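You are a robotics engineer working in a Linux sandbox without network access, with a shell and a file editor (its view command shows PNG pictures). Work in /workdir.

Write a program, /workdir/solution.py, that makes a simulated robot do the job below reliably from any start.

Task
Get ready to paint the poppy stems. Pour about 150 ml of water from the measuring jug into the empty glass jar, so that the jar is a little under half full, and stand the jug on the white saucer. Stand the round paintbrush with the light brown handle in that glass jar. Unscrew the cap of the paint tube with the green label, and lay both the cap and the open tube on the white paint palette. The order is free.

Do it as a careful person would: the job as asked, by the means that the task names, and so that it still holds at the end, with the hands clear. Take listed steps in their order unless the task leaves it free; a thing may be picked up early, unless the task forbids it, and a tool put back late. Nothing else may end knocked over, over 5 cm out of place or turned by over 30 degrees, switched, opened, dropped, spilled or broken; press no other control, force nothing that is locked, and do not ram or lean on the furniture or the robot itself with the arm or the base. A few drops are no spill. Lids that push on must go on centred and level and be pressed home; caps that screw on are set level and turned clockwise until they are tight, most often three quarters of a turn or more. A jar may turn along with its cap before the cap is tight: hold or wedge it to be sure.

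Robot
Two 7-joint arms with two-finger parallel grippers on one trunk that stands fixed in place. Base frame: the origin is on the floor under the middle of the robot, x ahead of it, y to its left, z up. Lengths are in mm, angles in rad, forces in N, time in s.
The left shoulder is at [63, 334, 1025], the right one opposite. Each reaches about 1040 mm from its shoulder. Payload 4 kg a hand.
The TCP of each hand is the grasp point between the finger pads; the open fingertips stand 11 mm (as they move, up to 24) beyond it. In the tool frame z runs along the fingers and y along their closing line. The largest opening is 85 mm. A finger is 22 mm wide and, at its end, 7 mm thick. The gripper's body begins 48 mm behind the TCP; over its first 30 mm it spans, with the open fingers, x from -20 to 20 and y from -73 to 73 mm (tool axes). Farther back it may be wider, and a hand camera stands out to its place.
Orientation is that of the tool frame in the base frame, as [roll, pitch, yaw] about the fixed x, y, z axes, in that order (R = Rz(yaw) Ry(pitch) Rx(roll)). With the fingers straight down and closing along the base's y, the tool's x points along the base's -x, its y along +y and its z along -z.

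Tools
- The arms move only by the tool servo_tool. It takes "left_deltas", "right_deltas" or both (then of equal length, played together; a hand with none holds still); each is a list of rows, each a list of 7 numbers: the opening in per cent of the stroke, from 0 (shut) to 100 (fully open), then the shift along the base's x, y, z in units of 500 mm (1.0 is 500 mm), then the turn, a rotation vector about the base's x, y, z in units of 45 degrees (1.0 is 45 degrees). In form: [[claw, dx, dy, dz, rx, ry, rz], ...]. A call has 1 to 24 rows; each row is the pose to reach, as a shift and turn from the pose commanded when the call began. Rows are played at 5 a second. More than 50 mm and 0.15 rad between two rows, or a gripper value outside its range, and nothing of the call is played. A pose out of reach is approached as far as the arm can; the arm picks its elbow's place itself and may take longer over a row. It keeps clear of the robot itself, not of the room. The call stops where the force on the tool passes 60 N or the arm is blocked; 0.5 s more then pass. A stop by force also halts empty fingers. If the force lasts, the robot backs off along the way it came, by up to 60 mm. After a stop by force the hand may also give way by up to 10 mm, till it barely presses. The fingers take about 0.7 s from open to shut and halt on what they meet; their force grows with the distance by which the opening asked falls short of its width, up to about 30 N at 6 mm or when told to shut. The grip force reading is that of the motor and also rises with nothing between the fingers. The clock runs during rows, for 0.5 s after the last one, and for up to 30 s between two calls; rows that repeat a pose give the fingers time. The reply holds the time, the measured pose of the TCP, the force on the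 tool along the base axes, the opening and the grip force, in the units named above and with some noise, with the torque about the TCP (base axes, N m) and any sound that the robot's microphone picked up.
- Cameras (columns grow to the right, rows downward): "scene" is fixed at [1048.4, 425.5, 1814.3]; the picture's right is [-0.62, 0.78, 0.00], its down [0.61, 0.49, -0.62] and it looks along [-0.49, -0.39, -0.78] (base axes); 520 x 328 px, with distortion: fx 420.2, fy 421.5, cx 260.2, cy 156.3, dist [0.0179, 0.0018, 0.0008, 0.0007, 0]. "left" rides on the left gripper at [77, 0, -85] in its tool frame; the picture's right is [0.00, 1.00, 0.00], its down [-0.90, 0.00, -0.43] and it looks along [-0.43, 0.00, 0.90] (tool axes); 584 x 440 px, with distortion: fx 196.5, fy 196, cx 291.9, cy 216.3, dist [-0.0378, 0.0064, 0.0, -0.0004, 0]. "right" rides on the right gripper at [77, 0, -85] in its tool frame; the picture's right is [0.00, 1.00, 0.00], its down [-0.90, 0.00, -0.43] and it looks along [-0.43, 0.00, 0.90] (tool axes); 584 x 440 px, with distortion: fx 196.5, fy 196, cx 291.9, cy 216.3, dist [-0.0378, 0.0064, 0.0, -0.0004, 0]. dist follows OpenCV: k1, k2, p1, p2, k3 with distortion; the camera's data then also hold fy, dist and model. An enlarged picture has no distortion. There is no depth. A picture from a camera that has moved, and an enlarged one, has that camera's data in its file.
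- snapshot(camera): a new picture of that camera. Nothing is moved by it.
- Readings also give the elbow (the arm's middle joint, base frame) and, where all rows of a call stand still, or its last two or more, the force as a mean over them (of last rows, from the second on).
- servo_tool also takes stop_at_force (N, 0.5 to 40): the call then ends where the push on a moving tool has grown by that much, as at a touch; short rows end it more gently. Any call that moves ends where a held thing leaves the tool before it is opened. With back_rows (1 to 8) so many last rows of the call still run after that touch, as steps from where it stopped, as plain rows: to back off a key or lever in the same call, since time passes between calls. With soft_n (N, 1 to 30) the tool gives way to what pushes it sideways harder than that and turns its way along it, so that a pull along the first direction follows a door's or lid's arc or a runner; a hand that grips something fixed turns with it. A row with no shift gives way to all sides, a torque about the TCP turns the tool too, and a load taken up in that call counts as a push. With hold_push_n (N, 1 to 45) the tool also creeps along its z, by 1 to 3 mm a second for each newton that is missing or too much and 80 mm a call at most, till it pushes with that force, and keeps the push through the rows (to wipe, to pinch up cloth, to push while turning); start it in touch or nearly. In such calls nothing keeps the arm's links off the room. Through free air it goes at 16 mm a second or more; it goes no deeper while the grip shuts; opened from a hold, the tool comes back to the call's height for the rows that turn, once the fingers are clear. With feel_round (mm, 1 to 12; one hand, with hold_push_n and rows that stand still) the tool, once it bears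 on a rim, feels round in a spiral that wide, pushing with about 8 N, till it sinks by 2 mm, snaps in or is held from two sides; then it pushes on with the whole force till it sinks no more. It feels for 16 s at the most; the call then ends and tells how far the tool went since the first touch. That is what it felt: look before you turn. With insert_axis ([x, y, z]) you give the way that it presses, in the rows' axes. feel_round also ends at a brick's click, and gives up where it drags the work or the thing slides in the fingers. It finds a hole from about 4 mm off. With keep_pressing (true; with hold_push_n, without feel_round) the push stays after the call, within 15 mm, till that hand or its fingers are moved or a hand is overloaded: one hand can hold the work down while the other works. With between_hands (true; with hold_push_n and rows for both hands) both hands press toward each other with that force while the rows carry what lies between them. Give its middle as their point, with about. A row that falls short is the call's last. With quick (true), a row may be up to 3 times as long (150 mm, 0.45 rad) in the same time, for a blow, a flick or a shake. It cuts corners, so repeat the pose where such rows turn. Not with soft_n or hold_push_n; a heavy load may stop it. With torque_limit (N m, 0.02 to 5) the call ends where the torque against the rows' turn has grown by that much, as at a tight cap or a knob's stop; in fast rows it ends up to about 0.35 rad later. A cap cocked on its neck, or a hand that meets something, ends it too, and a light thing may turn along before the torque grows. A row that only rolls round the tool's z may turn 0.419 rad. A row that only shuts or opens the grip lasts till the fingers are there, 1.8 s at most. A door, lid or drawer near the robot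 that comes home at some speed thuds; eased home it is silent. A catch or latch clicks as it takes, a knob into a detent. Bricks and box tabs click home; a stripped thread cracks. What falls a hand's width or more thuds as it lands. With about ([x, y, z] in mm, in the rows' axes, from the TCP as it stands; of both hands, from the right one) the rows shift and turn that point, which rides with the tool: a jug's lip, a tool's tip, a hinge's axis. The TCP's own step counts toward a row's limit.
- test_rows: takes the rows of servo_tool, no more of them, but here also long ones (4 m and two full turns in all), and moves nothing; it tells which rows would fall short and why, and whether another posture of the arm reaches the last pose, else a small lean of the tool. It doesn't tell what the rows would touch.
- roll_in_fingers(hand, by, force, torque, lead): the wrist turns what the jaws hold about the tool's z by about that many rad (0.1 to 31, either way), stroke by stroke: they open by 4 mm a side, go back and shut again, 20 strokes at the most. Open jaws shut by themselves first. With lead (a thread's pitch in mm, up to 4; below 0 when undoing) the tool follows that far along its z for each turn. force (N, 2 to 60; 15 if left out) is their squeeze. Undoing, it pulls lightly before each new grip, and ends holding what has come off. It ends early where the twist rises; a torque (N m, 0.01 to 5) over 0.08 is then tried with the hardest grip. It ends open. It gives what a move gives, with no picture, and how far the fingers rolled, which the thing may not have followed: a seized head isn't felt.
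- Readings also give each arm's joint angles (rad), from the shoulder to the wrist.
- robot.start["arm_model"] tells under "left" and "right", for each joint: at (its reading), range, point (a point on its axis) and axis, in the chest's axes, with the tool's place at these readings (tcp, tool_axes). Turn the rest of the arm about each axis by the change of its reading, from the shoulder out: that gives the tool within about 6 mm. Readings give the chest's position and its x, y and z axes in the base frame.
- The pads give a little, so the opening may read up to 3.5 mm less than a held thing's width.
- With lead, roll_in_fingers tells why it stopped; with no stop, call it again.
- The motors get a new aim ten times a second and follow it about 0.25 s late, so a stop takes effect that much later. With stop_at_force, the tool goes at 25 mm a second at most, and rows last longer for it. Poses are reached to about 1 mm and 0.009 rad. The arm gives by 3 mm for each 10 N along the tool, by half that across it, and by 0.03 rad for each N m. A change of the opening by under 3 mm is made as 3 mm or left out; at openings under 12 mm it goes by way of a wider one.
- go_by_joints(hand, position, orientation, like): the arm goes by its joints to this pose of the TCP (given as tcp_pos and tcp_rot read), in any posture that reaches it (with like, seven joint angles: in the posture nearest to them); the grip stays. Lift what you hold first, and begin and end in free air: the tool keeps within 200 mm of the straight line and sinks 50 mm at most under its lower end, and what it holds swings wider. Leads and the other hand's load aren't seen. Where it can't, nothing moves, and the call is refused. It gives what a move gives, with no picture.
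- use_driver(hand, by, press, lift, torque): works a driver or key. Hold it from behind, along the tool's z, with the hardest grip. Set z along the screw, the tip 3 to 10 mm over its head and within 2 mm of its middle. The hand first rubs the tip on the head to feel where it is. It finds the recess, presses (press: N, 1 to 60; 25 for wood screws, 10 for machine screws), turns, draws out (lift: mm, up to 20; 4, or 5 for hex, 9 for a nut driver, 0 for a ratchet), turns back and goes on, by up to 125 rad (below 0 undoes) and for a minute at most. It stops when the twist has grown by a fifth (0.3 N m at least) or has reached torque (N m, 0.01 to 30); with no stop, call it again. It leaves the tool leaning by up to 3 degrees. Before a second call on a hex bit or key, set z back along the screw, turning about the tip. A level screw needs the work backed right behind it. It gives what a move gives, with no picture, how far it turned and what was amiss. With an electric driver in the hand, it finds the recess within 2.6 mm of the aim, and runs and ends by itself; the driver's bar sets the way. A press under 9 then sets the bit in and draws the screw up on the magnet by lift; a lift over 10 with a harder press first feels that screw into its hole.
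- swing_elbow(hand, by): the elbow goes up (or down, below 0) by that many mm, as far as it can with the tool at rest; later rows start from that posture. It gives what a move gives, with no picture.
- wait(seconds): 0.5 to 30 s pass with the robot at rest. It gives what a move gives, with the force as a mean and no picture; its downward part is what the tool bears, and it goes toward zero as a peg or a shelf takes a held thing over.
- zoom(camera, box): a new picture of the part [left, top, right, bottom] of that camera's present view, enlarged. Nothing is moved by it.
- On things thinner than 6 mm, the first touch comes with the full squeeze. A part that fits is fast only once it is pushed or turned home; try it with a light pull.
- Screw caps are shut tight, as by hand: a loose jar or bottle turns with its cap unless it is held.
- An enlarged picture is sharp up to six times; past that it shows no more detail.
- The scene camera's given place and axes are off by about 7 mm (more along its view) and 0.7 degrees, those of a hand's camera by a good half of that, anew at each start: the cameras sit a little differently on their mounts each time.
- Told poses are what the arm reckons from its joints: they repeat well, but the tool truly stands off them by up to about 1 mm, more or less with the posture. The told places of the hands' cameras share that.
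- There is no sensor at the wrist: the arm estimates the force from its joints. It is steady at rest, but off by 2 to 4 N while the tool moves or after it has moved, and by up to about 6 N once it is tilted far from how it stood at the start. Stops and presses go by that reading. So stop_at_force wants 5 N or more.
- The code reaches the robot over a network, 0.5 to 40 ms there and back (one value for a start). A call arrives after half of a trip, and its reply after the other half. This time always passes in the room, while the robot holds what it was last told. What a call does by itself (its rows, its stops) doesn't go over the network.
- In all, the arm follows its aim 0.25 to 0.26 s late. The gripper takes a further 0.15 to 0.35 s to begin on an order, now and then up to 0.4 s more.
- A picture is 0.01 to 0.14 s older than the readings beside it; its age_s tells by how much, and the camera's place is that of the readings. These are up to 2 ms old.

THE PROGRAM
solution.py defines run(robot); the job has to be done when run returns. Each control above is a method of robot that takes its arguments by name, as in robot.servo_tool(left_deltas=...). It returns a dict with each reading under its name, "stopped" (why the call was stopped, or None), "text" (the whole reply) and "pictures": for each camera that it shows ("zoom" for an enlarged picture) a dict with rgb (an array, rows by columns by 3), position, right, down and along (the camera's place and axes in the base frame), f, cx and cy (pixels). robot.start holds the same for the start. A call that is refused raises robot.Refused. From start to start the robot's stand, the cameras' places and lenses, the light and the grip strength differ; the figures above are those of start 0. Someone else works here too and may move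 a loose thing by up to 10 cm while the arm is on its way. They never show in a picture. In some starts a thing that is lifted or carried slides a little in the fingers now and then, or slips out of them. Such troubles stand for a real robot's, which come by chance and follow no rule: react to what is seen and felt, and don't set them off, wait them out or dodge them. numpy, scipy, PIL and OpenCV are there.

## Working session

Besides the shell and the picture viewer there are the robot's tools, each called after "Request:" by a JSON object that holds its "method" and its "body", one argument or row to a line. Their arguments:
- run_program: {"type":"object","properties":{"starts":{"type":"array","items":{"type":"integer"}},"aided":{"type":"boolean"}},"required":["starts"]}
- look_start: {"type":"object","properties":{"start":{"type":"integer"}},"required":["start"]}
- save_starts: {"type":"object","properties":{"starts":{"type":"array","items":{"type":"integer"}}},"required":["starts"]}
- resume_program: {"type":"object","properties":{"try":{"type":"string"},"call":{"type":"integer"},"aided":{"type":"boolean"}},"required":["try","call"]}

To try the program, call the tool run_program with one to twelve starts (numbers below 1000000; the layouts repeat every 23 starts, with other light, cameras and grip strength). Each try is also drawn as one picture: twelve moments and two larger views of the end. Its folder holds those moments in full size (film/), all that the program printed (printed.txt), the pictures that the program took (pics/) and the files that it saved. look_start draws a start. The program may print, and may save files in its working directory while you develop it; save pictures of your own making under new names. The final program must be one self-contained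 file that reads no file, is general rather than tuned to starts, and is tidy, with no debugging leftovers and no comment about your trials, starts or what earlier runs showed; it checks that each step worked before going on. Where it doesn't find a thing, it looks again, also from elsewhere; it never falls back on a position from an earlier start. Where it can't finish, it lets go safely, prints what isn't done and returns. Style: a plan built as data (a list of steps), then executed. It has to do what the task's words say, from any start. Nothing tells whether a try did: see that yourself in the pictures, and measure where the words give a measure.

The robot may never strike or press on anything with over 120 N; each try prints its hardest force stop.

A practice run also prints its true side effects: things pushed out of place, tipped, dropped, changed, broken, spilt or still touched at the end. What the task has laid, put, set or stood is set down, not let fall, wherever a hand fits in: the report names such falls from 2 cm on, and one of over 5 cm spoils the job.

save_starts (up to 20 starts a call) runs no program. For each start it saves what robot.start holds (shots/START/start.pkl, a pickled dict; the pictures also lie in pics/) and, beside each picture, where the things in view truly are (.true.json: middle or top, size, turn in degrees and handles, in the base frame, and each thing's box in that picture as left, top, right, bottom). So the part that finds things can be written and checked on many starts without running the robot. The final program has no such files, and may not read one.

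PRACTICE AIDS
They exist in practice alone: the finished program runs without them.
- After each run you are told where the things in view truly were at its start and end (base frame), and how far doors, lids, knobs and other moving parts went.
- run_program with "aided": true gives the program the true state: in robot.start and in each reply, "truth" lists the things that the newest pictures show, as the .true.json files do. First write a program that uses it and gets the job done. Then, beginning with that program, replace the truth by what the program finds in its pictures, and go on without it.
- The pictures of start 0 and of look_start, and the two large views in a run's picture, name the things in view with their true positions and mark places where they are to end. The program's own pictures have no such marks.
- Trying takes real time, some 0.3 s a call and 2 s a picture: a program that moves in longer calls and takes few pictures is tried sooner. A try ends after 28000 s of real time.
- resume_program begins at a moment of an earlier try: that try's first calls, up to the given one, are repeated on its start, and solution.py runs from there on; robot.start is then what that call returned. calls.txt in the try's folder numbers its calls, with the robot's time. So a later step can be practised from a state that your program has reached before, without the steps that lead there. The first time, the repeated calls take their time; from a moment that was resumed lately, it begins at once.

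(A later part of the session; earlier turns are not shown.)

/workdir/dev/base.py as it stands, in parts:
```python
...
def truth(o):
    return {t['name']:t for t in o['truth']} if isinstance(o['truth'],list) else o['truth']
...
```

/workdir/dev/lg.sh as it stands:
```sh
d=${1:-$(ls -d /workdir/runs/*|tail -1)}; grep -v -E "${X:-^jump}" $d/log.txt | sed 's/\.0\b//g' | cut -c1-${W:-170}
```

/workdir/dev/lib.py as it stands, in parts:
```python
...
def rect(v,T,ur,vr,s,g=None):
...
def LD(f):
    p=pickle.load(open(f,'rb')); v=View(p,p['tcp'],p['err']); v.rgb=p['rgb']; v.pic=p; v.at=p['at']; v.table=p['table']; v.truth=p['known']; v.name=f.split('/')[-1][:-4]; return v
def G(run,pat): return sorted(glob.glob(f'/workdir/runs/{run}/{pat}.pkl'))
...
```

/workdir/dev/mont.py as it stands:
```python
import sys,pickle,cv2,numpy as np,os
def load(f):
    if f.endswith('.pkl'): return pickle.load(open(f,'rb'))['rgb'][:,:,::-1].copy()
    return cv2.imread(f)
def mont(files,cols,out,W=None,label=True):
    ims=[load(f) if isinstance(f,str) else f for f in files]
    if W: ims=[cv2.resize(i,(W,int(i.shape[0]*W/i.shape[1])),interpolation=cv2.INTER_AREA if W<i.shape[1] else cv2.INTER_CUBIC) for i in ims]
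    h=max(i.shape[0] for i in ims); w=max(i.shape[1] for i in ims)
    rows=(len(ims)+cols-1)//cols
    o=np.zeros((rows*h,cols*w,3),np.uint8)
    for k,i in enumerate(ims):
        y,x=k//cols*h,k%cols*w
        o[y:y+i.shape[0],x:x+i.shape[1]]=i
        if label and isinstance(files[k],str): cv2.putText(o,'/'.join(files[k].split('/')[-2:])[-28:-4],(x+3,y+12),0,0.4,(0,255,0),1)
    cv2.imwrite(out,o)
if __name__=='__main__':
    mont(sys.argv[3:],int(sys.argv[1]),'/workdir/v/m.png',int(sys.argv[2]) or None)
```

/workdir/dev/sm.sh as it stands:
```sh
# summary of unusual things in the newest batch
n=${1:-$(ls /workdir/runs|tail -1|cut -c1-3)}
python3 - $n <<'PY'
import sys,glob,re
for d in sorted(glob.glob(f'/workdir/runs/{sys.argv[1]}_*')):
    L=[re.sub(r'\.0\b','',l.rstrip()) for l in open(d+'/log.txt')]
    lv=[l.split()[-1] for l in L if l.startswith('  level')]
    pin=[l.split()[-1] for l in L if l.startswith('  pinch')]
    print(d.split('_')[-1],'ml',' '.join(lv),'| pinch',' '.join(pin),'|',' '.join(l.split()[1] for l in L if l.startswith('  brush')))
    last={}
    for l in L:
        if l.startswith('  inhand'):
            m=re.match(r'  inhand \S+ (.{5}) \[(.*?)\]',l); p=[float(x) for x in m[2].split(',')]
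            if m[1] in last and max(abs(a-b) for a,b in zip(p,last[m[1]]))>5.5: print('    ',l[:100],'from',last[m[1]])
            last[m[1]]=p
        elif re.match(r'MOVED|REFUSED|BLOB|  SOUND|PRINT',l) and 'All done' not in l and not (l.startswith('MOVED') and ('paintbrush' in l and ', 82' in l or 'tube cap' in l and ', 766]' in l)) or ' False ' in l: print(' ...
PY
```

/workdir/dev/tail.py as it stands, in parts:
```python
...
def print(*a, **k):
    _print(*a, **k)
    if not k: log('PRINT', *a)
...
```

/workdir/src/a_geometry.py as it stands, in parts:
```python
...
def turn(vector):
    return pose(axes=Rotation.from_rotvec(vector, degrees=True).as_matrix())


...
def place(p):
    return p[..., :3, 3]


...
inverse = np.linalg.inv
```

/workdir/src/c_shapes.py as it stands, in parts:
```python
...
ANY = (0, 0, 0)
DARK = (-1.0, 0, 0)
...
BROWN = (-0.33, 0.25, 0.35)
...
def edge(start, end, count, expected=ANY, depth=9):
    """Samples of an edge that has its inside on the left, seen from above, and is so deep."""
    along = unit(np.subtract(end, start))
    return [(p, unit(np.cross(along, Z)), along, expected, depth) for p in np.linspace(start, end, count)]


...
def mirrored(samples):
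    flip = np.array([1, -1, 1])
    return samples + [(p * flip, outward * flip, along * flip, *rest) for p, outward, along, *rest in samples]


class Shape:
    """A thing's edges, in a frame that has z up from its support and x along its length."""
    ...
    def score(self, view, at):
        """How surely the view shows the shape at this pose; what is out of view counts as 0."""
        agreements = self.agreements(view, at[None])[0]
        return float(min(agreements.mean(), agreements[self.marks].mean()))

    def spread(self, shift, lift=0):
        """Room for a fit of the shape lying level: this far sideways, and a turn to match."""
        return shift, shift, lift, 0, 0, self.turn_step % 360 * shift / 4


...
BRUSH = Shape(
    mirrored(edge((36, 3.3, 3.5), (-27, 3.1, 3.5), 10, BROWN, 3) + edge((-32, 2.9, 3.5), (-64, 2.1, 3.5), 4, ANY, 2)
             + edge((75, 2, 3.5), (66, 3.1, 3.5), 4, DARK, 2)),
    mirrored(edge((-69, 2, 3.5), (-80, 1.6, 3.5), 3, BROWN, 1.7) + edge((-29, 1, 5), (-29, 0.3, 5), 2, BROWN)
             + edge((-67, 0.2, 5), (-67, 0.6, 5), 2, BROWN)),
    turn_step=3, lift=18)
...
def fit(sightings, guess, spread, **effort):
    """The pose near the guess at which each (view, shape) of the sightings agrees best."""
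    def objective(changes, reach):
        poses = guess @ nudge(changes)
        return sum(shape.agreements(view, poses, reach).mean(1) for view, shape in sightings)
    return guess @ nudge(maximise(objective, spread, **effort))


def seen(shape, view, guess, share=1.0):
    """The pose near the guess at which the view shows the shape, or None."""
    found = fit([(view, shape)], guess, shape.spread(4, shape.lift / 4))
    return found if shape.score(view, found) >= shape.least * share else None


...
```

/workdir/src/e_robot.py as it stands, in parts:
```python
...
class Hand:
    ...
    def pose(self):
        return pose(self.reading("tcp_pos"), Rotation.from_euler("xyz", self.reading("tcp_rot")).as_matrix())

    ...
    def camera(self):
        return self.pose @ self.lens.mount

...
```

Request:
{"method": "run_program", "body": {
  "starts": [20,21,22,23,24,25,26,27,28,29],
  "aided": true
}}

```text
start 20: the program ran to its end; ended at 451 s after 166 calls; force stops 0; side effects: none; picture: runs/034_start20/film.png
truly, at the start (base frame, mm): measuring jug middle [530.0, -295.0, 822.0], turned -90.0 degrees; glass jar middle [590.0, -160.0, 802.0], turned -90.0 degrees; saucer middle [730.0, -410.0, 760.0], turned -90.0 degrees; round paintbrush middle [528.0, -26.0, 769.0], turned 168.0 degrees; sap green paint tube middle [461.0, -143.0, 757.0], turned 1.0 degrees; paint palette middle [467.0, 366.0, 765.0], turned -84.0 degrees; poppy page middle [539.0, 69.0, 765.0], turned to -0.0 degrees (shut 0.0, open 160.0); sketchbook middle [533.0, 80.0, 761.0], turned -61.0 degrees; tube cap middle [460.0, -104.0, 759.0], turned 1.0 degrees; violet paint tube middle [712.0, 175.0, 760.0], turned 6.0 degrees; orange paint tube middle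 [737.0, 105.0, 754.0], turned -82.0 degrees; lemon yellow paint tube middle [752.0, 94.0, 757.0], turned -80.0 degrees; mauve paint tube middle [748.0, 155.0, 767.0], turned -51.0 degrees; brass hook middle [873.0, 173.0, 899.0], turned to 80.0 degrees (shut 0.0, open 80.0); deep yellow paint tube middle [757.0, 77.0, 755.0], turned -75.0 degrees; tube cap middle [754.0, 133.0, 760.0], turned 97.0 degrees
truly, at the end (base frame, mm): measuring jug middle [721.0, -399.0, 834.0], turned 134.0 degrees; glass jar middle [589.0, -159.0, 802.0], turned -90.0 degrees; saucer middle [731.0, -410.0, 760.0], turned -92.0 degrees; round paintbrush middle [595.0, -167.0, 825.0], turned -140.0 degrees; sap green paint tube middle [527.0, 305.0, 768.0], turned -35.0 degrees; paint palette middle [467.0, 366.0, 765.0], turned -84.0 degrees; tube cap middle [522.0, 405.0, 766.0], turned 89.0 degrees; palette lid middle [466.0, 362.0, 754.0], turned -84.0 degrees; pencil sketch middle [514.0, 641.0, 750.0], its own corners [[397.0, 780.0, 751.0], [422.0, 484.0, 750.0], [631.0, 502.0, 750.0], [606.0, 798.0, 750.0]], 100% lying open; terracotta water pot middle [695.0, 280.0, 795.0], turned -90.0 degrees
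truly, parts that move: poppy page turns from 0 (shut) to 160 (open) degrees: -0 at the start, -0 to -0 on the way, -0 at the end; brass hook turns from 0 (shut) to 80 (open) degrees: 80 at the start, 80 to 80 on the way, 80 at the end; wooden paint box lid turns from 0 (shut) to 112 (open) degrees: 112 at the start, 112 to 112 on the way, 112 at the end; bamboo slats turns from 62 (shut) to 0 (open) degrees: 62.3 at the start, 62.3 to 62.3 on the way, 62.3 at the end; bamboo slats turns from 115 (shut) to 0 (open) degrees: 115.5 at the start, 115.5 to 115.5 on the way, 115.5 at the end; bamboo slats turns from 30 (shut) to 0 (open) degrees: 2.3 at the start, 2.3 to 2.3 on the way, 2.3 at the end; bamboo slats turns from 30 (shut) to 0 (open) degrees: -0 at the start, -0 to -0 on the way, -0 at the end; bamboo slats turns from 62 (shut) to 0 (open) degrees: 62.3 at the start, 62.3 to 62.3 on the way, 62.3 at the end
All done.

start 21: the program ran to its end; ended at 449 s after 173 calls; force stops 0; side effects: none; picture: runs/034_start21/film.png
truly, at the start (base frame, mm): measuring jug middle [530.0, -295.0, 822.0], turned -90.0 degrees; glass jar middle [590.0, -160.0, 802.0], turned -90.0 degrees; saucer middle [730.0, -410.0, 760.0], turned -90.0 degrees; round paintbrush middle [528.0, -26.0, 769.0], turned 168.0 degrees; sap green paint tube middle [461.0, -143.0, 757.0], turned 1.0 degrees; paint palette middle [467.0, 366.0, 765.0], turned -84.0 degrees; tube cap middle [460.0, -104.0, 759.0], turned 1.0 degrees; poppy page middle [539.0, 69.0, 765.0], turned to -0.0 degrees (shut 0.0, open 160.0); sketchbook middle [533.0, 80.0, 761.0], turned -61.0 degrees
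truly, at the end (base frame, mm): measuring jug middle [720.0, -399.0, 834.0], turned 135.0 degrees; glass jar middle [589.0, -159.0, 802.0], turned -90.0 degrees; saucer middle [730.0, -410.0, 760.0], turned -90.0 degrees; round paintbrush middle [593.0, -168.0, 825.0], turned -139.0 degrees; sap green paint tube middle [528.0, 309.0, 768.0], turned -34.0 degrees; paint palette middle [467.0, 365.0, 765.0], turned -84.0 degrees; tube cap middle [522.0, 406.0, 766.0], turned 89.0 degrees; palette lid middle [466.0, 362.0, 754.0], turned -84.0 degrees; pencil sketch middle [514.0, 641.0, 750.0], its own corners [[397.0, 780.0, 751.0], [422.0, 484.0, 750.0], [631.0, 502.0, 750.0], [606.0, 798.0, 750.0]], 100% lying open; terracotta water pot middle [695.0, 280.0, 795.0], turned -90.0 degrees
truly, parts that move: poppy page turns from 0 (shut) to 160 (open) degrees: -0 at the start, -0 to -0 on the way, -0 at the end; wooden paint box lid turns from 0 (shut) to 112 (open) degrees: 112 at the start, 112 to 112 on the way, 112 at the end; bamboo slats turns from 62 (shut) to 0 (open) degrees: 62.3 at the start, 62.3 to 62.3 on the way, 62.3 at the end; bamboo slats turns from 115 (shut) to 0 (open) degrees: 115.5 at the start, 115.5 to 115.5 on the way, 115.5 at the end; bamboo slats turns from 30 (shut) to 0 (open) degrees: 2.3 at the start, 2.3 to 2.3 on the way, 2.3 at the end; bamboo slats turns from 30 (shut) to 0 (open) degrees: -0 at the start, -0 to -0 on the way, -0 at the end; bamboo slats turns from 30 (shut) to 0 (open) degrees: 0 at the start, 0 to 0 on the way, 0 at the end; bamboo slats turns from 34 (shut) to 0 (open) degrees: 33.7 at the start, 33.7 to 33.7 on the way, 33.7 at the end
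All done.

start 22: the program ran to its end; ended at 436 s after 162 calls; force stops 0; side effects: none; picture: runs/034_start22/film.png
truly, at the start (base frame, mm): measuring jug middle [530.0, -295.0, 822.0], turned -90.0 degrees; glass jar middle [590.0, -160.0, 802.0], turned -90.0 degrees; saucer middle [730.0, -410.0, 760.0], turned -90.0 degrees; round paintbrush middle [528.0, -26.0, 769.0], turned 168.0 degrees; sap green paint tube middle [461.0, -143.0, 757.0], turned 1.0 degrees; paint palette middle [467.0, 366.0, 765.0], turned -84.0 degrees; poppy page middle [539.0, 69.0, 765.0], turned to -0.0 degrees (shut 0.0, open 160.0); sketchbook middle [533.0, 80.0, 761.0], turned -61.0 degrees; poppy study card middle [700.0, -230.0, 750.0], turned -86.0 degrees; tube cap middle [460.0, -104.0, 759.0], turned 1.0 degrees
truly, at the end (base frame, mm): measuring jug middle [716.0, -399.0, 835.0], turned 137.0 degrees; glass jar middle [590.0, -160.0, 802.0], turned -90.0 degrees; saucer middle [729.0, -410.0, 760.0], turned -90.0 degrees; round paintbrush middle [594.0, -169.0, 825.0], turned -145.0 degrees; sap green paint tube middle [528.0, 307.0, 768.0], turned -37.0 degrees; paint palette middle [467.0, 366.0, 765.0], turned -84.0 degrees; tube cap middle [523.0, 400.0, 766.0], turned 89.0 degrees; palette lid middle [466.0, 362.0, 754.0], turned -84.0 degrees; pencil sketch middle [514.0, 641.0, 750.0], its own corners [[397.0, 780.0, 751.0], [422.0, 484.0, 750.0], [631.0, 502.0, 750.0], [606.0, 798.0, 750.0]], 100% lying open; terracotta water pot middle [695.0, 280.0, 795.0], turned -90.0 degrees
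truly, parts that move: poppy page turns from 0 (shut) to 160 (open) degrees: -0 at the start, -0 to -0 on the way, -0 at the end; brass hook turns from 0 (shut) to 80 (open) degrees: 80 at the start, 80 to 80 on the way, 80 at the end; bamboo slats turns from 62 (shut) to 0 (open) degrees: 62.3 at the start, 62.3 to 62.3 on the way, 62.3 at the end; bamboo slats turns from 115 (shut) to 0 (open) degrees: 115.5 at the start, 115.5 to 115.5 on the way, 115.5 at the end; bamboo slats turns from 30 (shut) to 0 (open) degrees: 2.3 at the start, 2.3 to 2.3 on the way, 2.3 at the end; bamboo slats turns from 30 (shut) to 0 (open) degrees: -0 at the start, -0 to -0 on the way, -0 at the end; bamboo slats turns from 30 (shut) to 0 (open) degrees: 0 at the start, 0 to 0 on the way, 0 at the end; bamboo slats turns from 62 (shut) to 0 (open) degrees: 62.3 at the start, 62.3 to 62.3 on the way, 62.3 at the end
All done.

start 23: the program ran to its end; ended at 445 s after 168 calls; force stops 0; side effects: none; picture: runs/034_start23/film.png
truly, at the start (base frame, mm): measuring jug middle [580.0, -295.0, 822.0], turned -90.0 degrees; glass jar middle [640.0, -160.0, 802.0], turned -90.0 degrees; saucer middle [780.0, -410.0, 760.0], turned -90.0 degrees; round paintbrush middle [578.0, -26.0, 769.0], turned 168.0 degrees; sap green paint tube middle [511.0, -143.0, 757.0], turned 1.0 degrees; paint palette middle [517.0, 366.0, 765.0], turned -84.0 degrees; tube cap middle [510.0, -104.0, 759.0], turned 1.0 degrees
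truly, at the end (base frame, mm): measuring jug middle [770.0, -399.0, 834.0], turned 135.0 degrees; glass jar middle [640.0, -160.0, 802.0], turned -90.0 degrees; saucer middle [780.0, -410.0, 760.0], turned -90.0 degrees; round paintbrush middle [644.0, -169.0, 825.0], turned -141.0 degrees; sap green paint tube middle [577.0, 308.0, 768.0], turned -39.0 degrees; paint palette middle [517.0, 366.0, 765.0], turned -84.0 degrees; palette lid middle [516.0, 362.0, 754.0], turned -84.0 degrees; tube cap middle [573.0, 405.0, 766.0], turned 91.0 degrees; pencil sketch middle [564.0, 641.0, 750.0], its own corners [[447.0, 780.0, 751.0], [472.0, 484.0, 750.0], [681.0, 502.0, 750.0], [656.0, 798.0, 750.0]], 100% lying open
truly, parts that move: poppy page turns from 0 (shut) to 160 (open) degrees: -0 at the start, -0 to -0 on the way, -0 at the end; wooden paint box lid turns from 0 (shut) to 112 (open) degrees: 112 at the start, 112 to 112 on the way, 112 at the end; bamboo slats turns from 115 (shut) to 0 (open) degrees: 115.5 at the start, 115.5 to 115.5 on the way, 115.5 at the end; bamboo slats turns from 62 (shut) to 0 (open) degrees: 62.3 at the start, 62.3 to 62.3 on the way, 62.3 at the end; bamboo slats turns from 30 (shut) to 0 (open) degrees: -0 at the start, -0 to -0 on the way, -0 at the end; bamboo slats turns from 30 (shut) to 0 (open) degrees: 2.3 at the start, 2.3 to 2.3 on the way, 2.3 at the end; bamboo slats turns from 30 (shut) to 0 (open) degrees: 0 at the start, 0 to 0 on the way, 0 at the end; bamboo slats turns from 34 (shut) to 0 (open) degrees: 33.7 at the start, 33.7 to 33.7 on the way, 33.7 at the end
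All done.

start 24: the program ran to its end; ended at 516 s after 199 calls; force stops 0; side effects: none; picture: runs/034_start24/film.png
truly, at the start (base frame, mm): measuring jug middle [530.0, -345.0, 822.0], turned -90.0 degrees; glass jar middle [590.0, -210.0, 802.0], turned -90.0 degrees; saucer middle [730.0, -460.0, 760.0], turned -90.0 degrees; round paintbrush middle [528.0, -76.0, 769.0], turned 168.0 degrees; sap green paint tube middle [461.0, -193.0, 757.0], turned 1.0 degrees; paint palette middle [467.0, 316.0, 765.0], turned -84.0 degrees; poppy page middle [539.0, 19.0, 765.0], turned to -0.0 degrees (shut 0.0, open 160.0); sketchbook middle [533.0, 30.0, 761.0], turned -61.0 degrees; tube cap middle [460.0, -154.0, 759.0], turned 1.0 degrees
truly, at the end (base frame, mm): measuring jug middle [716.0, -450.0, 835.0], turned 140.0 degrees; glass jar middle [590.0, -210.0, 802.0], turned -90.0 degrees; saucer middle [730.0, -460.0, 760.0], turned -90.0 degrees; round paintbrush middle [594.0, -219.0, 825.0], turned -139.0 degrees; sap green paint tube middle [527.0, 255.0, 768.0], turned -37.0 degrees; paint palette middle [467.0, 316.0, 765.0], turned -84.0 degrees; tube cap middle [521.0, 352.0, 766.0], turned 90.0 degrees; palette lid middle [466.0, 312.0, 754.0], turned -84.0 degrees; pencil sketch middle [514.0, 591.0, 750.0], its own corners [[397.0, 730.0, 751.0], [422.0, 434.0, 750.0], [631.0, 452.0, 750.0], [606.0, 748.0, 750.0]], 100% lying open; poppy study card middle [700.0, -280.0, 750.0], turned -86.0 degrees
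truly, parts that move: poppy page turns from 0 (shut) to 160 (open) degrees: -0 at the start, -0 to -0 on the way, -0 at the end; brass hook turns from 0 (shut) to 80 (open) degrees: 80 at the start, 80 to 80 on the way, 80 at the end; bamboo slats turns from 115 (shut) to 0 (open) degrees: 115.5 at the start, 115.5 to 115.5 on the way, 115.5 at the end; bamboo slats turns from 62 (shut) to 0 (open) degrees: 62.3 at the start, 62.3 to 62.3 on the way, 62.3 at the end; bamboo slats turns from 30 (shut) to 0 (open) degrees: 2.3 at the start, 2.3 to 2.3 on the way, 2.3 at the end; bamboo slats turns from 30 (shut) to 0 (open) degrees: -0 at the start, -0 to -0 on the way, -0 at the end; bamboo slats turns from 30 (shut) to 0 (open) degrees: 0 at the start, 0 to 0 on the way, 0 at the end; bamboo slats turns from 34 (shut) to 0 (open) degrees: 33.7 at the start, 33.7 to 33.7 on the way, 33.7 at the end
take_brush: no support was felt under the paintbrush
take_brush: no support was felt under the paintbrush
take_brush: no support was felt under the paintbrush
All done.

start 25: the program ran to its end; ended at 451 s after 166 calls; force stops 0; side effects: none; picture: runs/034_start25/film.png
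truly, at the start (base frame, mm): measuring jug middle [530.0, -295.0, 822.0], turned -90.0 degrees; glass jar middle [590.0, -160.0, 802.0], turned -90.0 degrees; saucer middle [730.0, -410.0, 760.0], turned -90.0 degrees; round paintbrush middle [528.0, -26.0, 769.0], turned 168.0 degrees; sap green paint tube middle [461.0, -143.0, 757.0], turned 1.0 degrees; paint palette middle [467.0, 366.0, 765.0], turned -84.0 degrees
truly, at the end (base frame, mm): measuring jug middle [717.0, -402.0, 834.0], turned 136.0 degrees; glass jar middle [589.0, -159.0, 802.0], turned -90.0 degrees; saucer middle [730.0, -410.0, 760.0], turned -90.0 degrees; round paintbrush middle [593.0, -168.0, 825.0], turned -138.0 degrees; sap green paint tube middle [526.0, 306.0, 768.0], turned -34.0 degrees; paint palette middle [467.0, 366.0, 765.0], turned -84.0 degrees; tube cap middle [521.0, 403.0, 766.0], turned 89.0 degrees; palette lid middle [466.0, 362.0, 754.0], turned -84.0 degrees; pencil sketch middle [514.0, 641.0, 750.0], its own corners [[397.0, 780.0, 751.0], [422.0, 484.0, 750.0], [631.0, 502.0, 750.0], [606.0, 798.0, 750.0]], 100% lying open; terracotta water pot middle [695.0, 280.0, 795.0], turned -90.0 degrees
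truly, parts that move: brass hook turns from 0 (shut) to 80 (open) degrees: 80 at the start, 80 to 80 on the way, 80 at the end; poppy page turns from 0 (shut) to 160 (open) degrees: -0 at the start, -0 to -0 on the way, -0 at the end; bamboo slats turns from 62 (shut) to 0 (open) degrees: 62.3 at the start, 62.3 to 62.3 on the way, 62.3 at the end; bamboo slats turns from 115 (shut) to 0 (open) degrees: 115.5 at the start, 115.5 to 115.5 on the way, 115.5 at the end; bamboo slats turns from 30 (shut) to 0 (open) degrees: 2.3 at the start, 2.3 to 2.3 on the way, 2.3 at the end; bamboo slats turns from 30 (shut) to 0 (open) degrees: -0 at the start, -0 to -0 on the way, -0 at the end; bamboo slats turns from 30 (shut) to 0 (open) degrees: 0 at the start, 0 to 0 on the way, 0 at the end; bamboo slats turns from 34 (shut) to 0 (open) degrees: 33.7 at the start, 33.7 to 33.7 on the way, 33.7 at the end
All done.

start 26: the program ran to its end; ended at 439 s after 166 calls; force stops 0; side effects: none; picture: runs/034_start26/film.png
truly, at the start (base frame, mm): measuring jug middle [580.0, -295.0, 822.0], turned -90.0 degrees; glass jar middle [640.0, -160.0, 802.0], turned -90.0 degrees; saucer middle [780.0, -410.0, 760.0], turned -90.0 degrees; round paintbrush middle [578.0, -26.0, 769.0], turned 168.0 degrees; sap green paint tube middle [511.0, -143.0, 757.0], turned 1.0 degrees; paint palette middle [517.0, 366.0, 765.0], turned -84.0 degrees; poppy page middle [589.0, 69.0, 765.0], turned to -0.0 degrees (shut 0.0, open 160.0); sketchbook middle [583.0, 80.0, 761.0], turned -61.0 degrees; tube cap middle [510.0, -104.0, 759.0], turned 1.0 degrees
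truly, at the end (base frame, mm): measuring jug middle [769.0, -398.0, 834.0], turned 134.0 degrees; glass jar middle [640.0, -160.0, 802.0], turned -90.0 degrees; saucer middle [779.0, -410.0, 760.0], turned -90.0 degrees; round paintbrush middle [644.0, -169.0, 825.0], turned -139.0 degrees; sap green paint tube middle [578.0, 307.0, 768.0], turned -38.0 degrees; paint palette middle [517.0, 366.0, 765.0], turned -84.0 degrees; tube cap middle [571.0, 404.0, 766.0], turned 90.0 degrees; palette lid middle [516.0, 362.0, 754.0], turned -84.0 degrees; pencil sketch middle [564.0, 641.0, 750.0], its own corners [[447.0, 780.0, 751.0], [472.0, 484.0, 750.0], [681.0, 502.0, 750.0], [656.0, 798.0, 750.0]], 100% lying open
truly, parts that move: poppy page turns from 0 (shut) to 160 (open) degrees: -0 at the start, -0 to -0 on the way, -0 at the end; bamboo slats turns from 115 (shut) to 0 (open) degrees: 115.5 at the start, 115.5 to 115.5 on the way, 115.5 at the end; bamboo slats turns from 62 (shut) to 0 (open) degrees: 62.3 at the start, 62.3 to 62.3 on the way, 62.3 at the end; bamboo slats turns from 30 (shut) to 0 (open) degrees: -0 at the start, -0 to -0 on the way, -0 at the end; bamboo slats turns from 30 (shut) to 0 (open) degrees: 2.3 at the start, 2.3 to 2.3 on the way, 2.3 at the end; bamboo slats turns from 30 (shut) to 0 (open) degrees: 0 at the start, 0 to 0 on the way, 0 at the end; bamboo slats turns from 34 (shut) to 0 (open) degrees: 33.7 at the start, 33.7 to 33.7 on the way, 33.7 at the end; bamboo slats turns from 62 (shut) to 0 (open) degrees: 62.3 at the start, 62.3 to 62.3 on the way, 62.3 at the end
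All done.

start 27: the program ran to its end; ended at 443 s after 167 calls; force stops 0; side effects: none; picture: runs/034_start27/film.png
truly, at the start (base frame, mm): measuring jug middle [530.0, -345.0, 822.0], turned -90.0 degrees; glass jar middle [590.0, -210.0, 802.0], turned -90.0 degrees; saucer middle [730.0, -460.0, 760.0], turned -90.0 degrees; round paintbrush middle [528.0, -76.0, 769.0], turned 168.0 degrees; sap green paint tube middle [461.0, -193.0, 757.0], turned 1.0 degrees; paint palette middle [467.0, 316.0, 765.0], turned -84.0 degrees; poppy page middle [539.0, 19.0, 765.0], turned to -0.0 degrees (shut 0.0, open 160.0); sketchbook middle [533.0, 30.0, 761.0], turned -61.0 degrees; violet paint tube middle [712.0, 125.0, 760.0], turned 6.0 degrees; tube cap middle [460.0, -154.0, 759.0], turned 1.0 degrees; orange paint tube middle [737.0, 55.0, 754.0], turned -82.0 degrees; mauve paint tube middle [748.0, 105.0, 767.0], turned -51.0 degrees; tube cap middle [709.0, 163.0, 762.0], turned 6.0 degrees; cobalt blue paint tube middle [739.0, 128.0, 765.0], turned -41.0 degrees; lemon yellow paint tube middle [752.0, 44.0, 757.0], turned -80.0 degrees; tube cap middle [754.0, 83.0, 760.0], turned 97.0 degrees
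truly, at the end (base frame, mm): measuring jug middle [719.0, -450.0, 834.0], turned 135.0 degrees; glass jar middle [589.0, -208.0, 802.0], turned -89.0 degrees; saucer middle [729.0, -460.0, 760.0], turned -90.0 degrees; round paintbrush middle [593.0, -217.0, 825.0], turned -140.0 degrees; sap green paint tube middle [526.0, 255.0, 768.0], turned -37.0 degrees; paint palette middle [467.0, 316.0, 765.0], turned -84.0 degrees; tube cap middle [523.0, 354.0, 766.0], turned 90.0 degrees; palette lid middle [466.0, 312.0, 754.0], turned -84.0 degrees; pencil sketch middle [514.0, 591.0, 750.0], its own corners [[397.0, 730.0, 751.0], [422.0, 434.0, 750.0], [631.0, 452.0, 750.0], [606.0, 748.0, 750.0]], 100% lying open; poppy study card middle [700.0, -280.0, 750.0], turned -86.0 degrees
truly, parts that move: poppy page turns from 0 (shut) to 160 (open) degrees: -0 at the start, -0 to -0 on the way, -0 at the end; brass hook turns from 0 (shut) to 80 (open) degrees: 80 at the start, 80 to 80 on the way, 80 at the end; bamboo slats turns from 115 (shut) to 0 (open) degrees: 115.5 at the start, 115.5 to 115.5 on the way, 115.5 at the end; bamboo slats turns from 62 (shut) to 0 (open) degrees: 62.3 at the start, 62.3 to 62.3 on the way, 62.3 at the end; bamboo slats turns from 30 (shut) to 0 (open) degrees: 2.3 at the start, 2.3 to 2.3 on the way, 2.3 at the end; bamboo slats turns from 30 (shut) to 0 (open) degrees: -0 at the start, -0 to -0 on the way, -0 at the end; bamboo slats turns from 30 (shut) to 0 (open) degrees: 0 at the start, 0 to 0 on the way, 0 at the end; bamboo slats turns from 62 (shut) to 0 (open) degrees: 62.3 at the start, 62.3 to 62.3 on the way, 62.3 at the end
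All done.

start 28: the program ran to its end; ended at 445 s after 166 calls; force stops 0; side effects: none; picture: runs/034_start28/film.png
truly, at the start (base frame, mm): measuring jug middle [530.0, -295.0, 822.0], turned -90.0 degrees; glass jar middle [590.0, -160.0, 802.0], turned -90.0 degrees; saucer middle [730.0, -410.0, 760.0], turned -90.0 degrees; round paintbrush middle [528.0, -26.0, 769.0], turned 168.0 degrees; sap green paint tube middle [461.0, -143.0, 757.0], turned 1.0 degrees; paint palette middle [467.0, 366.0, 765.0], turned -84.0 degrees; poppy page middle [539.0, 69.0, 765.0], turned to -0.0 degrees (shut 0.0, open 160.0); sketchbook middle [533.0, 80.0, 761.0], turned -61.0 degrees; tube cap middle [460.0, -104.0, 759.0], turned 1.0 degrees; violet paint tube middle [712.0, 175.0, 760.0], turned 6.0 degrees; palette lid middle [466.0, 362.0, 754.0], turned -84.0 degrees; terracotta water pot middle [695.0, 280.0, 795.0], turned -90.0 degrees; orange paint tube middle [737.0, 105.0, 754.0], turned -82.0 degrees; mauve paint tube middle [748.0, 155.0, 767.0], turned -51.0 degrees; cobalt blue paint tube middle [739.0, 178.0, 765.0], turned -41.0 degrees; lemon yellow paint tube middle [752.0, 94.0, 757.0], turned -80.0 degrees
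truly, at the end (base frame, mm): measuring jug middle [720.0, -400.0, 834.0], turned 135.0 degrees; glass jar middle [590.0, -160.0, 802.0], turned -90.0 degrees; saucer middle [731.0, -410.0, 760.0], turned -91.0 degrees; round paintbrush middle [594.0, -169.0, 825.0], turned -139.0 degrees; sap green paint tube middle [527.0, 307.0, 768.0], turned -36.0 degrees; paint palette middle [467.0, 366.0, 765.0], turned -84.0 degrees; tube cap middle [521.0, 404.0, 766.0], turned 90.0 degrees; palette lid middle [466.0, 362.0, 754.0], turned -84.0 degrees; pencil sketch middle [514.0, 641.0, 750.0], its own corners [[397.0, 780.0, 751.0], [422.0, 484.0, 750.0], [631.0, 502.0, 750.0], [606.0, 798.0, 750.0]], 100% lying open; terracotta water pot middle [695.0, 280.0, 795.0], turned -90.0 degrees
truly, parts that move: poppy page turns from 0 (shut) to 160 (open) degrees: -0 at the start, -0 to -0 on the way, -0 at the end; brass hook turns from 0 (shut) to 80 (open) degrees: 80 at the start, 80 to 80 on the way, 80 at the end; bamboo slats turns from 62 (shut) to 0 (open) degrees: 62.3 at the start, 62.3 to 62.3 on the way, 62.3 at the end; bamboo slats turns from 115 (shut) to 0 (open) degrees: 115.5 at the start, 115.5 to 115.5 on the way, 115.5 at the end; bamboo slats turns from 30 (shut) to 0 (open) degrees: 2.3 at the start, 2.3 to 2.3 on the way, 2.3 at the end; bamboo slats turns from 30 (shut) to 0 (open) degrees: -0 at the start, -0 to -0 on the way, -0 at the end; bamboo slats turns from 30 (shut) to 0 (open) degrees: 0 at the start, 0 to 0 on the way, 0 at the end; bamboo slats turns from 34 (shut) to 0 (open) degrees: 33.7 at the start, 33.7 to 33.7 on the way, 33.7 at the end
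All done.

start 29: the program ran to its end; ended at 503 s after 197 calls; force stops 0; side effects: none; picture: runs/034_start29/film.png
truly, at the start (base frame, mm): measuring jug middle [580.0, -295.0, 822.0], turned -90.0 degrees; glass jar middle [640.0, -160.0, 802.0], turned -90.0 degrees; saucer middle [780.0, -410.0, 760.0], turned -90.0 degrees; round paintbrush middle [578.0, -26.0, 769.0], turned 168.0 degrees; sap green paint tube middle [511.0, -143.0, 757.0], turned 1.0 degrees; paint palette middle [517.0, 366.0, 765.0], turned -84.0 degrees; tube cap middle [510.0, -104.0, 759.0], turned 1.0 degrees; poppy page middle [589.0, 69.0, 765.0], turned to -0.0 degrees (shut 0.0, open 160.0)
truly, at the end (base frame, mm): measuring jug middle [769.0, -400.0, 834.0], turned 135.0 degrees; glass jar middle [640.0, -160.0, 802.0], turned -90.0 degrees; saucer middle [780.0, -410.0, 760.0], turned -90.0 degrees; round paintbrush middle [645.0, -168.0, 825.0], turned -150.0 degrees; sap green paint tube middle [578.0, 309.0, 768.0], turned -38.0 degrees; paint palette middle [517.0, 366.0, 765.0], turned -84.0 degrees; palette lid middle [516.0, 362.0, 754.0], turned -84.0 degrees; tube cap middle [573.0, 405.0, 766.0], turned 90.0 degrees; pencil sketch middle [564.0, 641.0, 750.0], its own corners [[447.0, 780.0, 751.0], [472.0, 484.0, 750.0], [681.0, 502.0, 750.0], [656.0, 798.0, 750.0]], 100% lying open
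truly, parts that move: poppy page turns from 0 (shut) to 160 (open) degrees: -0 at the start, -0 to -0 on the way, -0 at the end; bamboo slats turns from 115 (shut) to 0 (open) degrees: 115.5 at the start, 115.5 to 115.5 on the way, 115.5 at the end; bamboo slats turns from 62 (shut) to 0 (open) degrees: 62.3 at the start, 62.3 to 62.3 on the way, 62.3 at the end; bamboo slats turns from 30 (shut) to 0 (open) degrees: -0 at the start, -0 to -0 on the way, -0 at the end; bamboo slats turns from 30 (shut) to 0 (open) degrees: 2.3 at the start, 2.3 to 2.3 on the way, 2.3 at the end; bamboo slats turns from 30 (shut) to 0 (open) degrees: 0 at the start, 0 to 0 on the way, 0 at the end; bamboo slats turns from 62 (shut) to 0 (open) degrees: 62.3 at the start, 62.3 to 62.3 on the way, 62.3 at the end
check_jug: no water is seen in the jug
take_jug: no water is seen in the jug
take_jug: no water is seen in the jug
take_jug: the saucer was not found
Not done: the jug stands on the saucer
```

```bash
cd /workdir && bash dev/sm.sh
```

```text
start20 ml 0 51.95 107.76 152.01 | pinch 4 | 0.55
start21 ml 0 38.48 98.14 142.39 159.71 | pinch 4.5 | 0.59
       see 032_lay_cap_l palette False 0.16 shift 2.3 err [2.6 0.6 0.2] 0.7
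start22 ml 0 100.06 146.24 | pinch 0.2 4 | 0.57
start23 ml 0 73.12 125.07 155.86 | pinch 0.1 4.5 | 0.58
start24 ml 0 101.98 150.09 | pinch 4.3 | 0.57
       inhand 134.9 g jug [3, -60, 61] z 893 -71 50 gap 47.6 34.8 from [1.0, -62.0, 53.0]
     PRINT take_brush: no support was felt under the paintbrush
     PRINT take_brush: no support was felt under the paintbrush
     PRINT take_brush: no support was felt under the paintbrush
start25 ml 0 71.2 119.3 152.01 | pinch 4.8 | 0.55
start26 ml 0 78.89 123.15 152.01 | pinch 4.8 | 0.58
       inhand 349.6  tube [-15, 1, 13] z 768 -38 87 gap 19.9 4.2 from [-17.0, 0.0, 19.0]
start27 ml 0 57.73 105.83 152.01 | pinch 5.1 | 0.57
     REFUSED go_by_joints go_by_joints was refused: it found no way there; nothing moved
start28 ml 0 55.8 111.61 146.24 | pinch 5.7 | 0.55
       see 030_lay_cap_l palette False 0.17 shift 2.7 err [4.4 1.6 1.7] 0
start29 ml 0 51.95 101.98 148.17 | pinch 5.4 | 0.58
     PRINT check_jug: no water is seen in the jug
     PRINT take_jug: no water is seen in the jug
     PRINT take_jug: no water is seen in the jug
       see 031_take_jug_r saucer False 0.37 shift 0.1 err [ 0.6 -0.7  1.8] 0
       see 033_take_jug_r saucer False 0.4 shift 1.2 err [ 0.5 -0.7  1.8] 0
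       see 039_take_jug_r saucer False 0.4 shift 1.4 err [ 1.2 -0.3  1.8] 0
       see 040_take_jug_r saucer False 0.4 shift 0.6 err [ 0.5 -0.8  1.8] 0
     PRINT take_jug: the saucer was not found
     PRINT Not done: the jug stands on the saucer
```

```bash
cd /workdir && bash dev/lg.sh runs/034_start24 | grep -v -E "^take_(cap|tube)|check" | sed -n '2,26p;40,70p'; grep -h -A3 "paintbrush True" runs/034_*/log.txt | grep -E "stop|paintbrush True" | awk '{print $1, $(NF-3), $(NF-2), $(NF-1), $NF}' | paste - - - | head -20
```

```text
take_jug 71.7 cpu 30
  see 010_take_jug_r saucer True 0.69 shift 1.2 err [-0.7 -1.4  1.7] 0
  see 011_take_jug_r glass jar True 0.76 shift 0.4 err [-0.1 -0.5  1.7] 0
  see 012_take_jug_r measuring jug True 0.42 shift 1.9 err [-0.   0.3  1.7] -0.3
  see 013_take_jug_r measuring jug True 0.42 shift 1.9 err [1.3 1.2 1.7] -0
  grip right 0 48.7 38.6
  inhand 117.3 g jug [1, -62, 53] z 858 -90 0 gap 48.7 37.9
bring_jug_to_jar 117.3 cpu 31
  see 014_bring_jug_to_jar_l glass jar True 0.53 shift 1 err [ 0.9 -0.5  1.7] 0
  see 015_bring_jug_to_jar_l glass jar True 0.54 shift 0.8 err [ 0.8 -0.7  1.7] 0
pour 129.4 cpu 31
  inhand 134.9 g jug [3, -60, 61] z 893 -71 50 gap 47.6 34.8
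  level 016_pour_l None 0
  see 017_pour_l glass jar True 0.51 shift 0.8 err [ 0.7 -0.5  1.7] 0
  level 018_pour_l 29.5 101.98
  see 019_pour_l glass jar True 0.48 shift 0.5 err [ 0.5 -0.5  1.7] 0
  level 020_pour_l 42 150.09
take_jug 162.4 cpu 32
stand_jug 162.4 cpu 32
  see 021_stand_jug_r saucer True 0.34 shift 0.8 err [-1.5 -1.3  1.7] 0
  stop 183.6 in row 6 (right hand): the force on the tool changed [674.2, -405.1, 894]
  jug 146.17 200.28 150.09
  see 023_take_tube_r paint tube True 0.64 shift 0.9 err [1.2 0.3 3.8] -0.2
  see 024_take_tube_r paint tube True 0.65 shift 1 err [ 2.  -0.3  3.9] 0.4
  stop 213.4 in row 7 (right hand): the force on the tool changed [460.6, -183.8, 775.6]
  see 030_lay_tube_r palette True 0.3 shift 1.1 err [ 3.7 -0.2  1.7] -0.5
  inhand 339.3  tube [-14, 0, 14] z 768 -37 87 gap 20 3.9
  stop 339.3 in row 11 (right hand): the force on the tool change [531.2, 260.5, 787]
take_brush 354.8 cpu 34
  see 032_take_brush_r glass jar True 0.76 shift 0.2 err [-0.1 -0.3  1.7] 0
  see 033_take_brush_r paintbrush True 0.71 shift 0.5 err [ 1.6  0.2 23.5] 0.2
  see 034_take_brush_r paintbrush True 0.71 shift 1.8 err [ 0.   1.  21.3] 0.1
PRINT take_brush: no support was felt under the paintbrush
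take_brush 382.6 cpu 35
  see 035_take_brush_r glass jar True 0.76 shift 0.2 err [-0.3 -0.4  1.7] 0
  see 036_take_brush_r paintbrush True 0.71 shift 0.3 err [ 0.7  0.3 23. ] 0.1
  see 037_take_brush_r paintbrush True 0.71 shift 2.1 err [-1.2  1.  21.5] -0
PRINT take_brush: no support was felt under the paintbrush
take_brush 411.5 cpu 36
  see 038_take_brush_r glass jar True 0.75 shift 0.4 err [ 0.1 -0.4  1.7] 0
  see 039_take_brush_r paintbrush True 0.72 shift 0.9 err [ 1.5  0.9 23. ] -0
  see 040_take_brush_r paintbrush True 0.71 shift 1.6 err [-0.1  1.3 20.9] -0.1
PRINT take_brush: no support was felt under the paintbrush
take_brush 440.3 cpu 36
  see 041_take_brush_r glass jar True 0.76 shift 0.1 err [ 0.  -0.4  1.7] 0
  see 042_take_brush_r paintbrush True 0.7 shift 0.3 err [ 1.7  1.1 20.5] -0.1
  see 043_take_brush_r paintbrush True 0.71 shift 2.1 err [-0.4  1.6 21.7] -0.3
  stop 467.8 in row 16 (right hand): the force on the tool change [515.2, -129.5, 773.6]
  grip right 0 4.3 34.8
  inhand 472.6 brush [-57, -1, 5] z 810 168 90 gap 4.3 34.9
stand_brush 472.6 cpu 37
  inhand 493.4 brush [-57, -1, 8] z 836 -151 23 gap 4.3 34.7
MOVED 495.1 round paintbrush [590, -208, 836] -151 -> [594, -219, 825] -139 32 tcp [336, -166, 913] [598, -225, 891]
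  brush 0.57 [593.89, -219.88, 811.62]
clear_hands 513.7 cpu 37
PRINT All done.
see 2.6 -1.3 20.8] 0.1	see 0. -0.7 21.4] 0.0	stop change [518.2, -80.1, 774.1]
see 0.6 -0.2 19.9] -0.1	see [-0.8 0.3 19.6] -0.1	stop change [515.9, -82.5, 773.9]
see 1.8 24. ] -0.0	see 0.7 20. ] -0.1	stop change [514.9, -80.8, 787.6]
see 0.2 19. ] -0.1	see 0.5 0.4 19.8] -0.1	stop change [565.5, -81.7, 773.9]
see 1.6 0.2 23.5] 0.2	see 0. 1. 21.3] 0.1	see 0.3 23. ] 0.1
see [-1.2 1. 21.5] -0.0	see 0.9 23. ] -0.0	see [-0.1 1.3 20.9] -0.1
see 1.7 1.1 20.5] -0.1	see [-0.4 1.6 21.7] -0.3	stop change [515.2, -129.5, 773.6]
see 0.2 -0.2 21.6] 0.1	see [-0.6 0.2 21.2] 0.1	stop change [516.9, -83.0, 773.9]
see 2.9 1.8 20.4] 0.2	see 1.3 1.4 20.2] 0.1	stop change [565.8, -79.1, 788.0]
see 1. -0.5 21.2] -0.1	see 0.5 0.1 20.7] -0.0	stop change [516.8, -131.7, 774.0]
see 0.9 -1. 21.6] -0.0	see [-0.2 -0.8 21.3] -0.0	stop change [517.4, -81.8, 773.9]
see 0.4 22. ] 0.1	see [-0.8 0.4 21.6] 0.0	stop change [566.1, -82.4, 774.3]
```

```bash
cd /workdir && cat > dev/t2.py <<'EOF'
exec(open('dev/lib.py').read())
ims=[]
for r in ('034_start24','034_start23','034_start22'):
    for f in G(r,'*take_brush*')[1:3]:
        v=LD(f); t=v.truth['round paintbrush']; T=pose(t['centre'])@turn([0,0,t['yaw']-90]); 
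        g=fit([(v,BRUSH)],T@pose(-3.5*Z),BRUSH.spread(2,4)); print(t['centre'],t['tilt'],t['size'] if 'size' in t else '',place(inverse(T)@g), v.camera[2,3])
        ims.append(rect(v,T,(-100,100),(-14,14),8,10))
cv2.imwrite('v/m.png',np.vstack(ims))
EOF
python3 dev/t2.py
```

```text
[528.0, -76.0, 769.0] 90 [7.0, 7.0, 164.0] [1.61 0.22 4.45] 1077.6500496916249
[528.0, -76.0, 769.0] 90 [7.0, 7.0, 164.0] [0.04 0.99 2.26] 951.5343769101908
[578.0, -26.0, 769.0] 90 [7.0, 7.0, 164.0] [ 0.99  0.21 -0.01] 1068.1102651411866
[578.0, -26.0, 769.0] 90 [7.0, 7.0, 164.0] [0.44 0.37 0.81] 938.5292411458585
[528.0, -26.0, 769.0] 90 [7.0, 7.0, 164.0] [1.03 1.79 5.01] 1085.1597395070512
[528.0, -26.0, 769.0] 90 [7.0, 7.0, 164.0] [-0.31  0.69  0.97] 960.7670192700942
```

View /workdir/v/m.png

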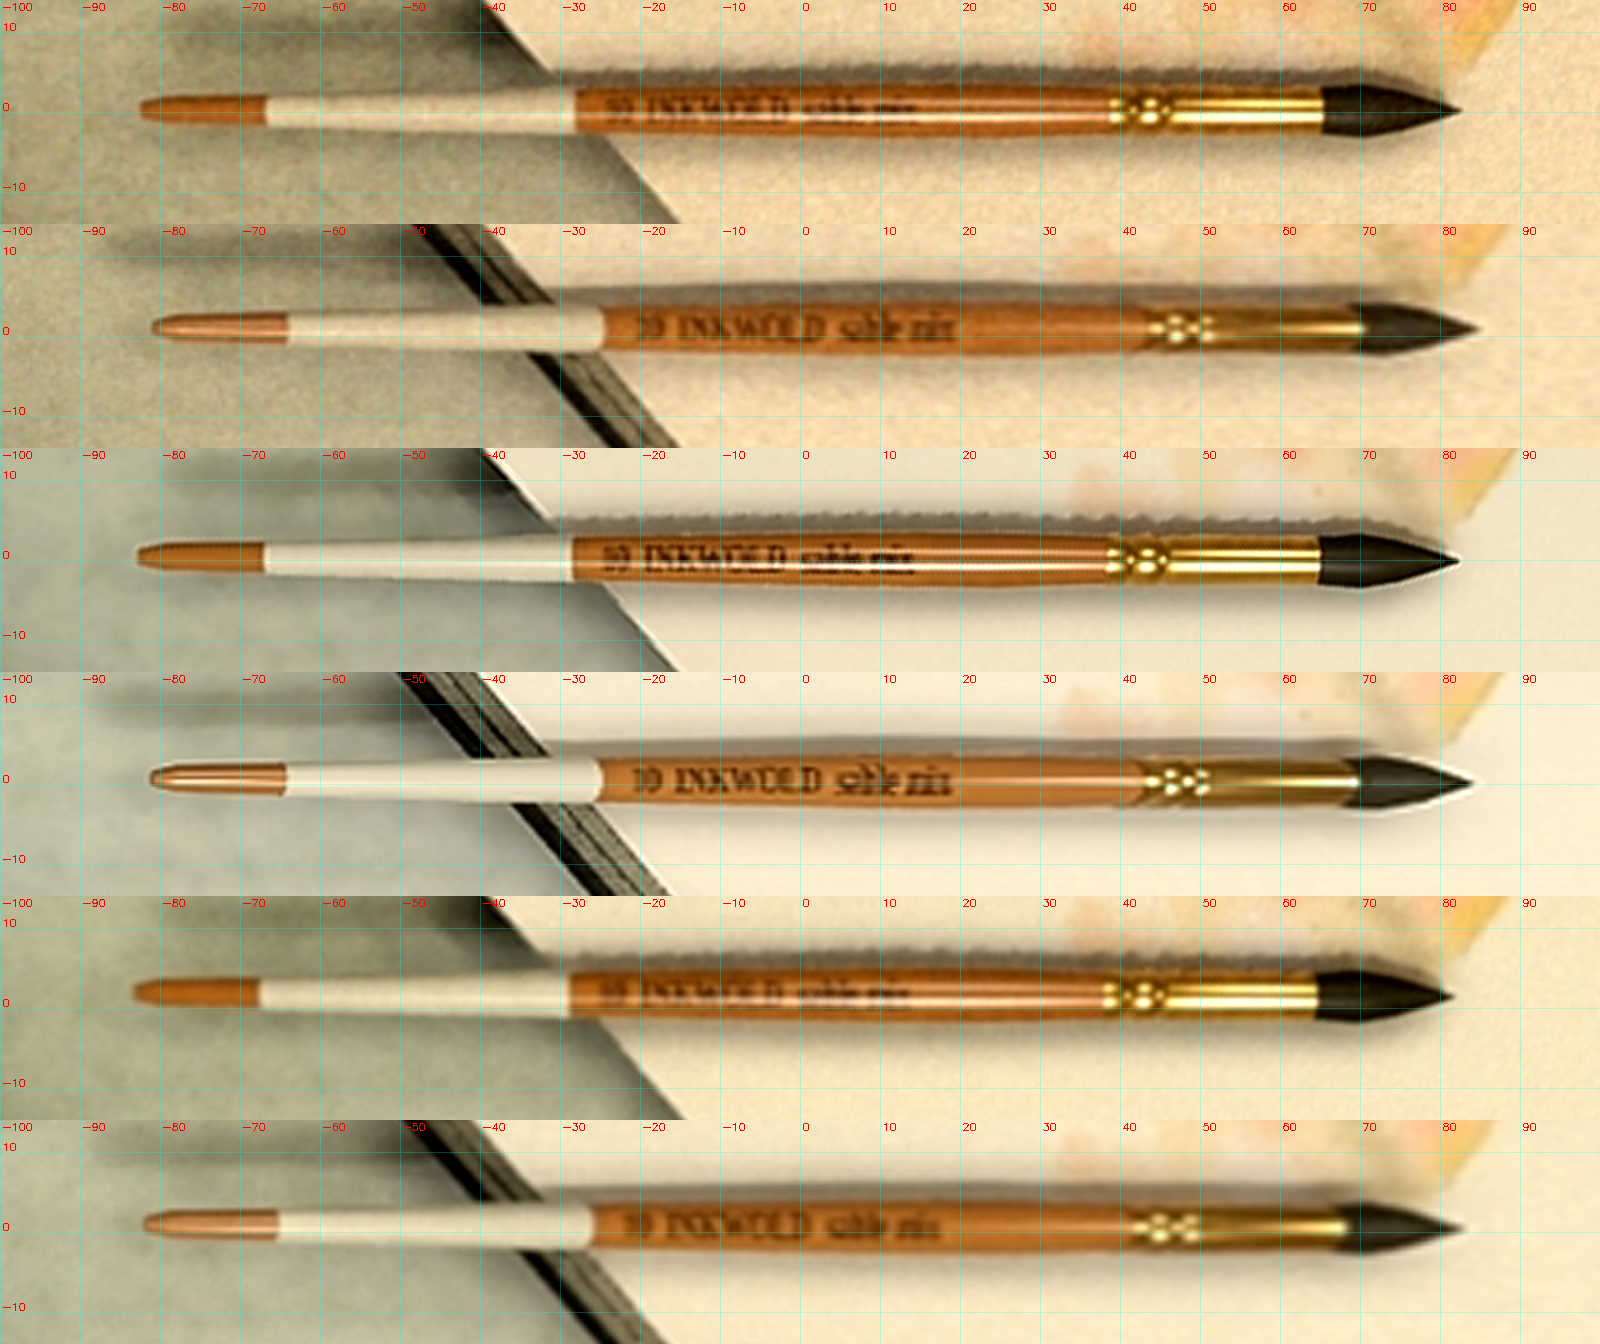

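```bash
cd /workdir && cat > dev/t3.py <<'EOF'
exec(open('dev/lib.py').read())
B2 = Shape(
    mirrored(edge((36, 3.3, 3.5), (-27, 3.1, 3.5), 10, BROWN, 3) + edge((-32, 2.9, 3.5), (-64, 2.1, 3.5), 4, ANY, 2)
             + edge((79, 0.9, 3.5), (70, 3.1, 3.5), 4, DARK, 1.5) + edge((65.2, 1.5, 6), (65.2, 0.4, 6), 2, DARK)),
    mirrored(edge((-69, 2, 3.5), (-80, 1.6, 3.5), 3, BROWN, 1.7) + edge((-28.6, 1, 6.3), (-28.6, 0.3, 6.3), 2, BROWN)
             + edge((-66.8, 0.2, 5.5), (-66.8, 0.6, 5.5), 2, BROWN)),
    turn_step=3, lift=18)
E={0:[],1:[],2:[]}
for d in sorted(glob.glob('runs/03[34]_*')):
    r=d.split('/')[-1]
    vs=[LD(f) for f in G(r,'*take_brush*')[1:3]]
    t=vs[0].truth['round paintbrush']; T=pose(t['centre'])@turn([0,0,t['yaw']-90])@pose(-3.2*Z)
    g0=vs[0].at['brush']
    for k,v in enumerate(vs):
        g=seen(B2,v,g0); E[k].append(np.r_[place(inverse(T)@g),B2.score(v,g)])
    g=fit([(v,B2) for v in vs],g0,B2.spread(4,4.5)); E[2].append(np.r_[place(inverse(T)@g),0])
for k in E: print(k,np.mean(E[k],0),np.std(E[k],0),np.array(E[k])[:,2].round(1))
EOF
python3 dev/t3.py
```

```text
0 [-0.38  0.04 -3.42  0.7 ] [0.78 1.07 0.64 0.01] [-3.8 -4.5 -3.2 -2.7 -4.4 -2.5 -3.1 -4.3 -3.9 -3.3 -3.  -3.7 -3.6 -2.5 -2.6 -3.6]
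1 [ 2.47  0.18 -0.89  0.68] [0.73 0.72 0.57 0.01] [-1.4 -1.3 -1.1 -1.2 -0.6 -1.5 -0.2 -1.9 -1.3 -1.4 -0.6 -0.1 -1.  -0.3 -0.1 -0.2]
2 [0.94 0.08 1.3  0.  ] [0.98 0.9  0.96 0.  ] [ 0.5 -0.3  0.7  1.5  1.1  0.5  1.3  0.9  1.1  2.9  1.3  1.9  0.2  3.5  2.3  1.7]
```

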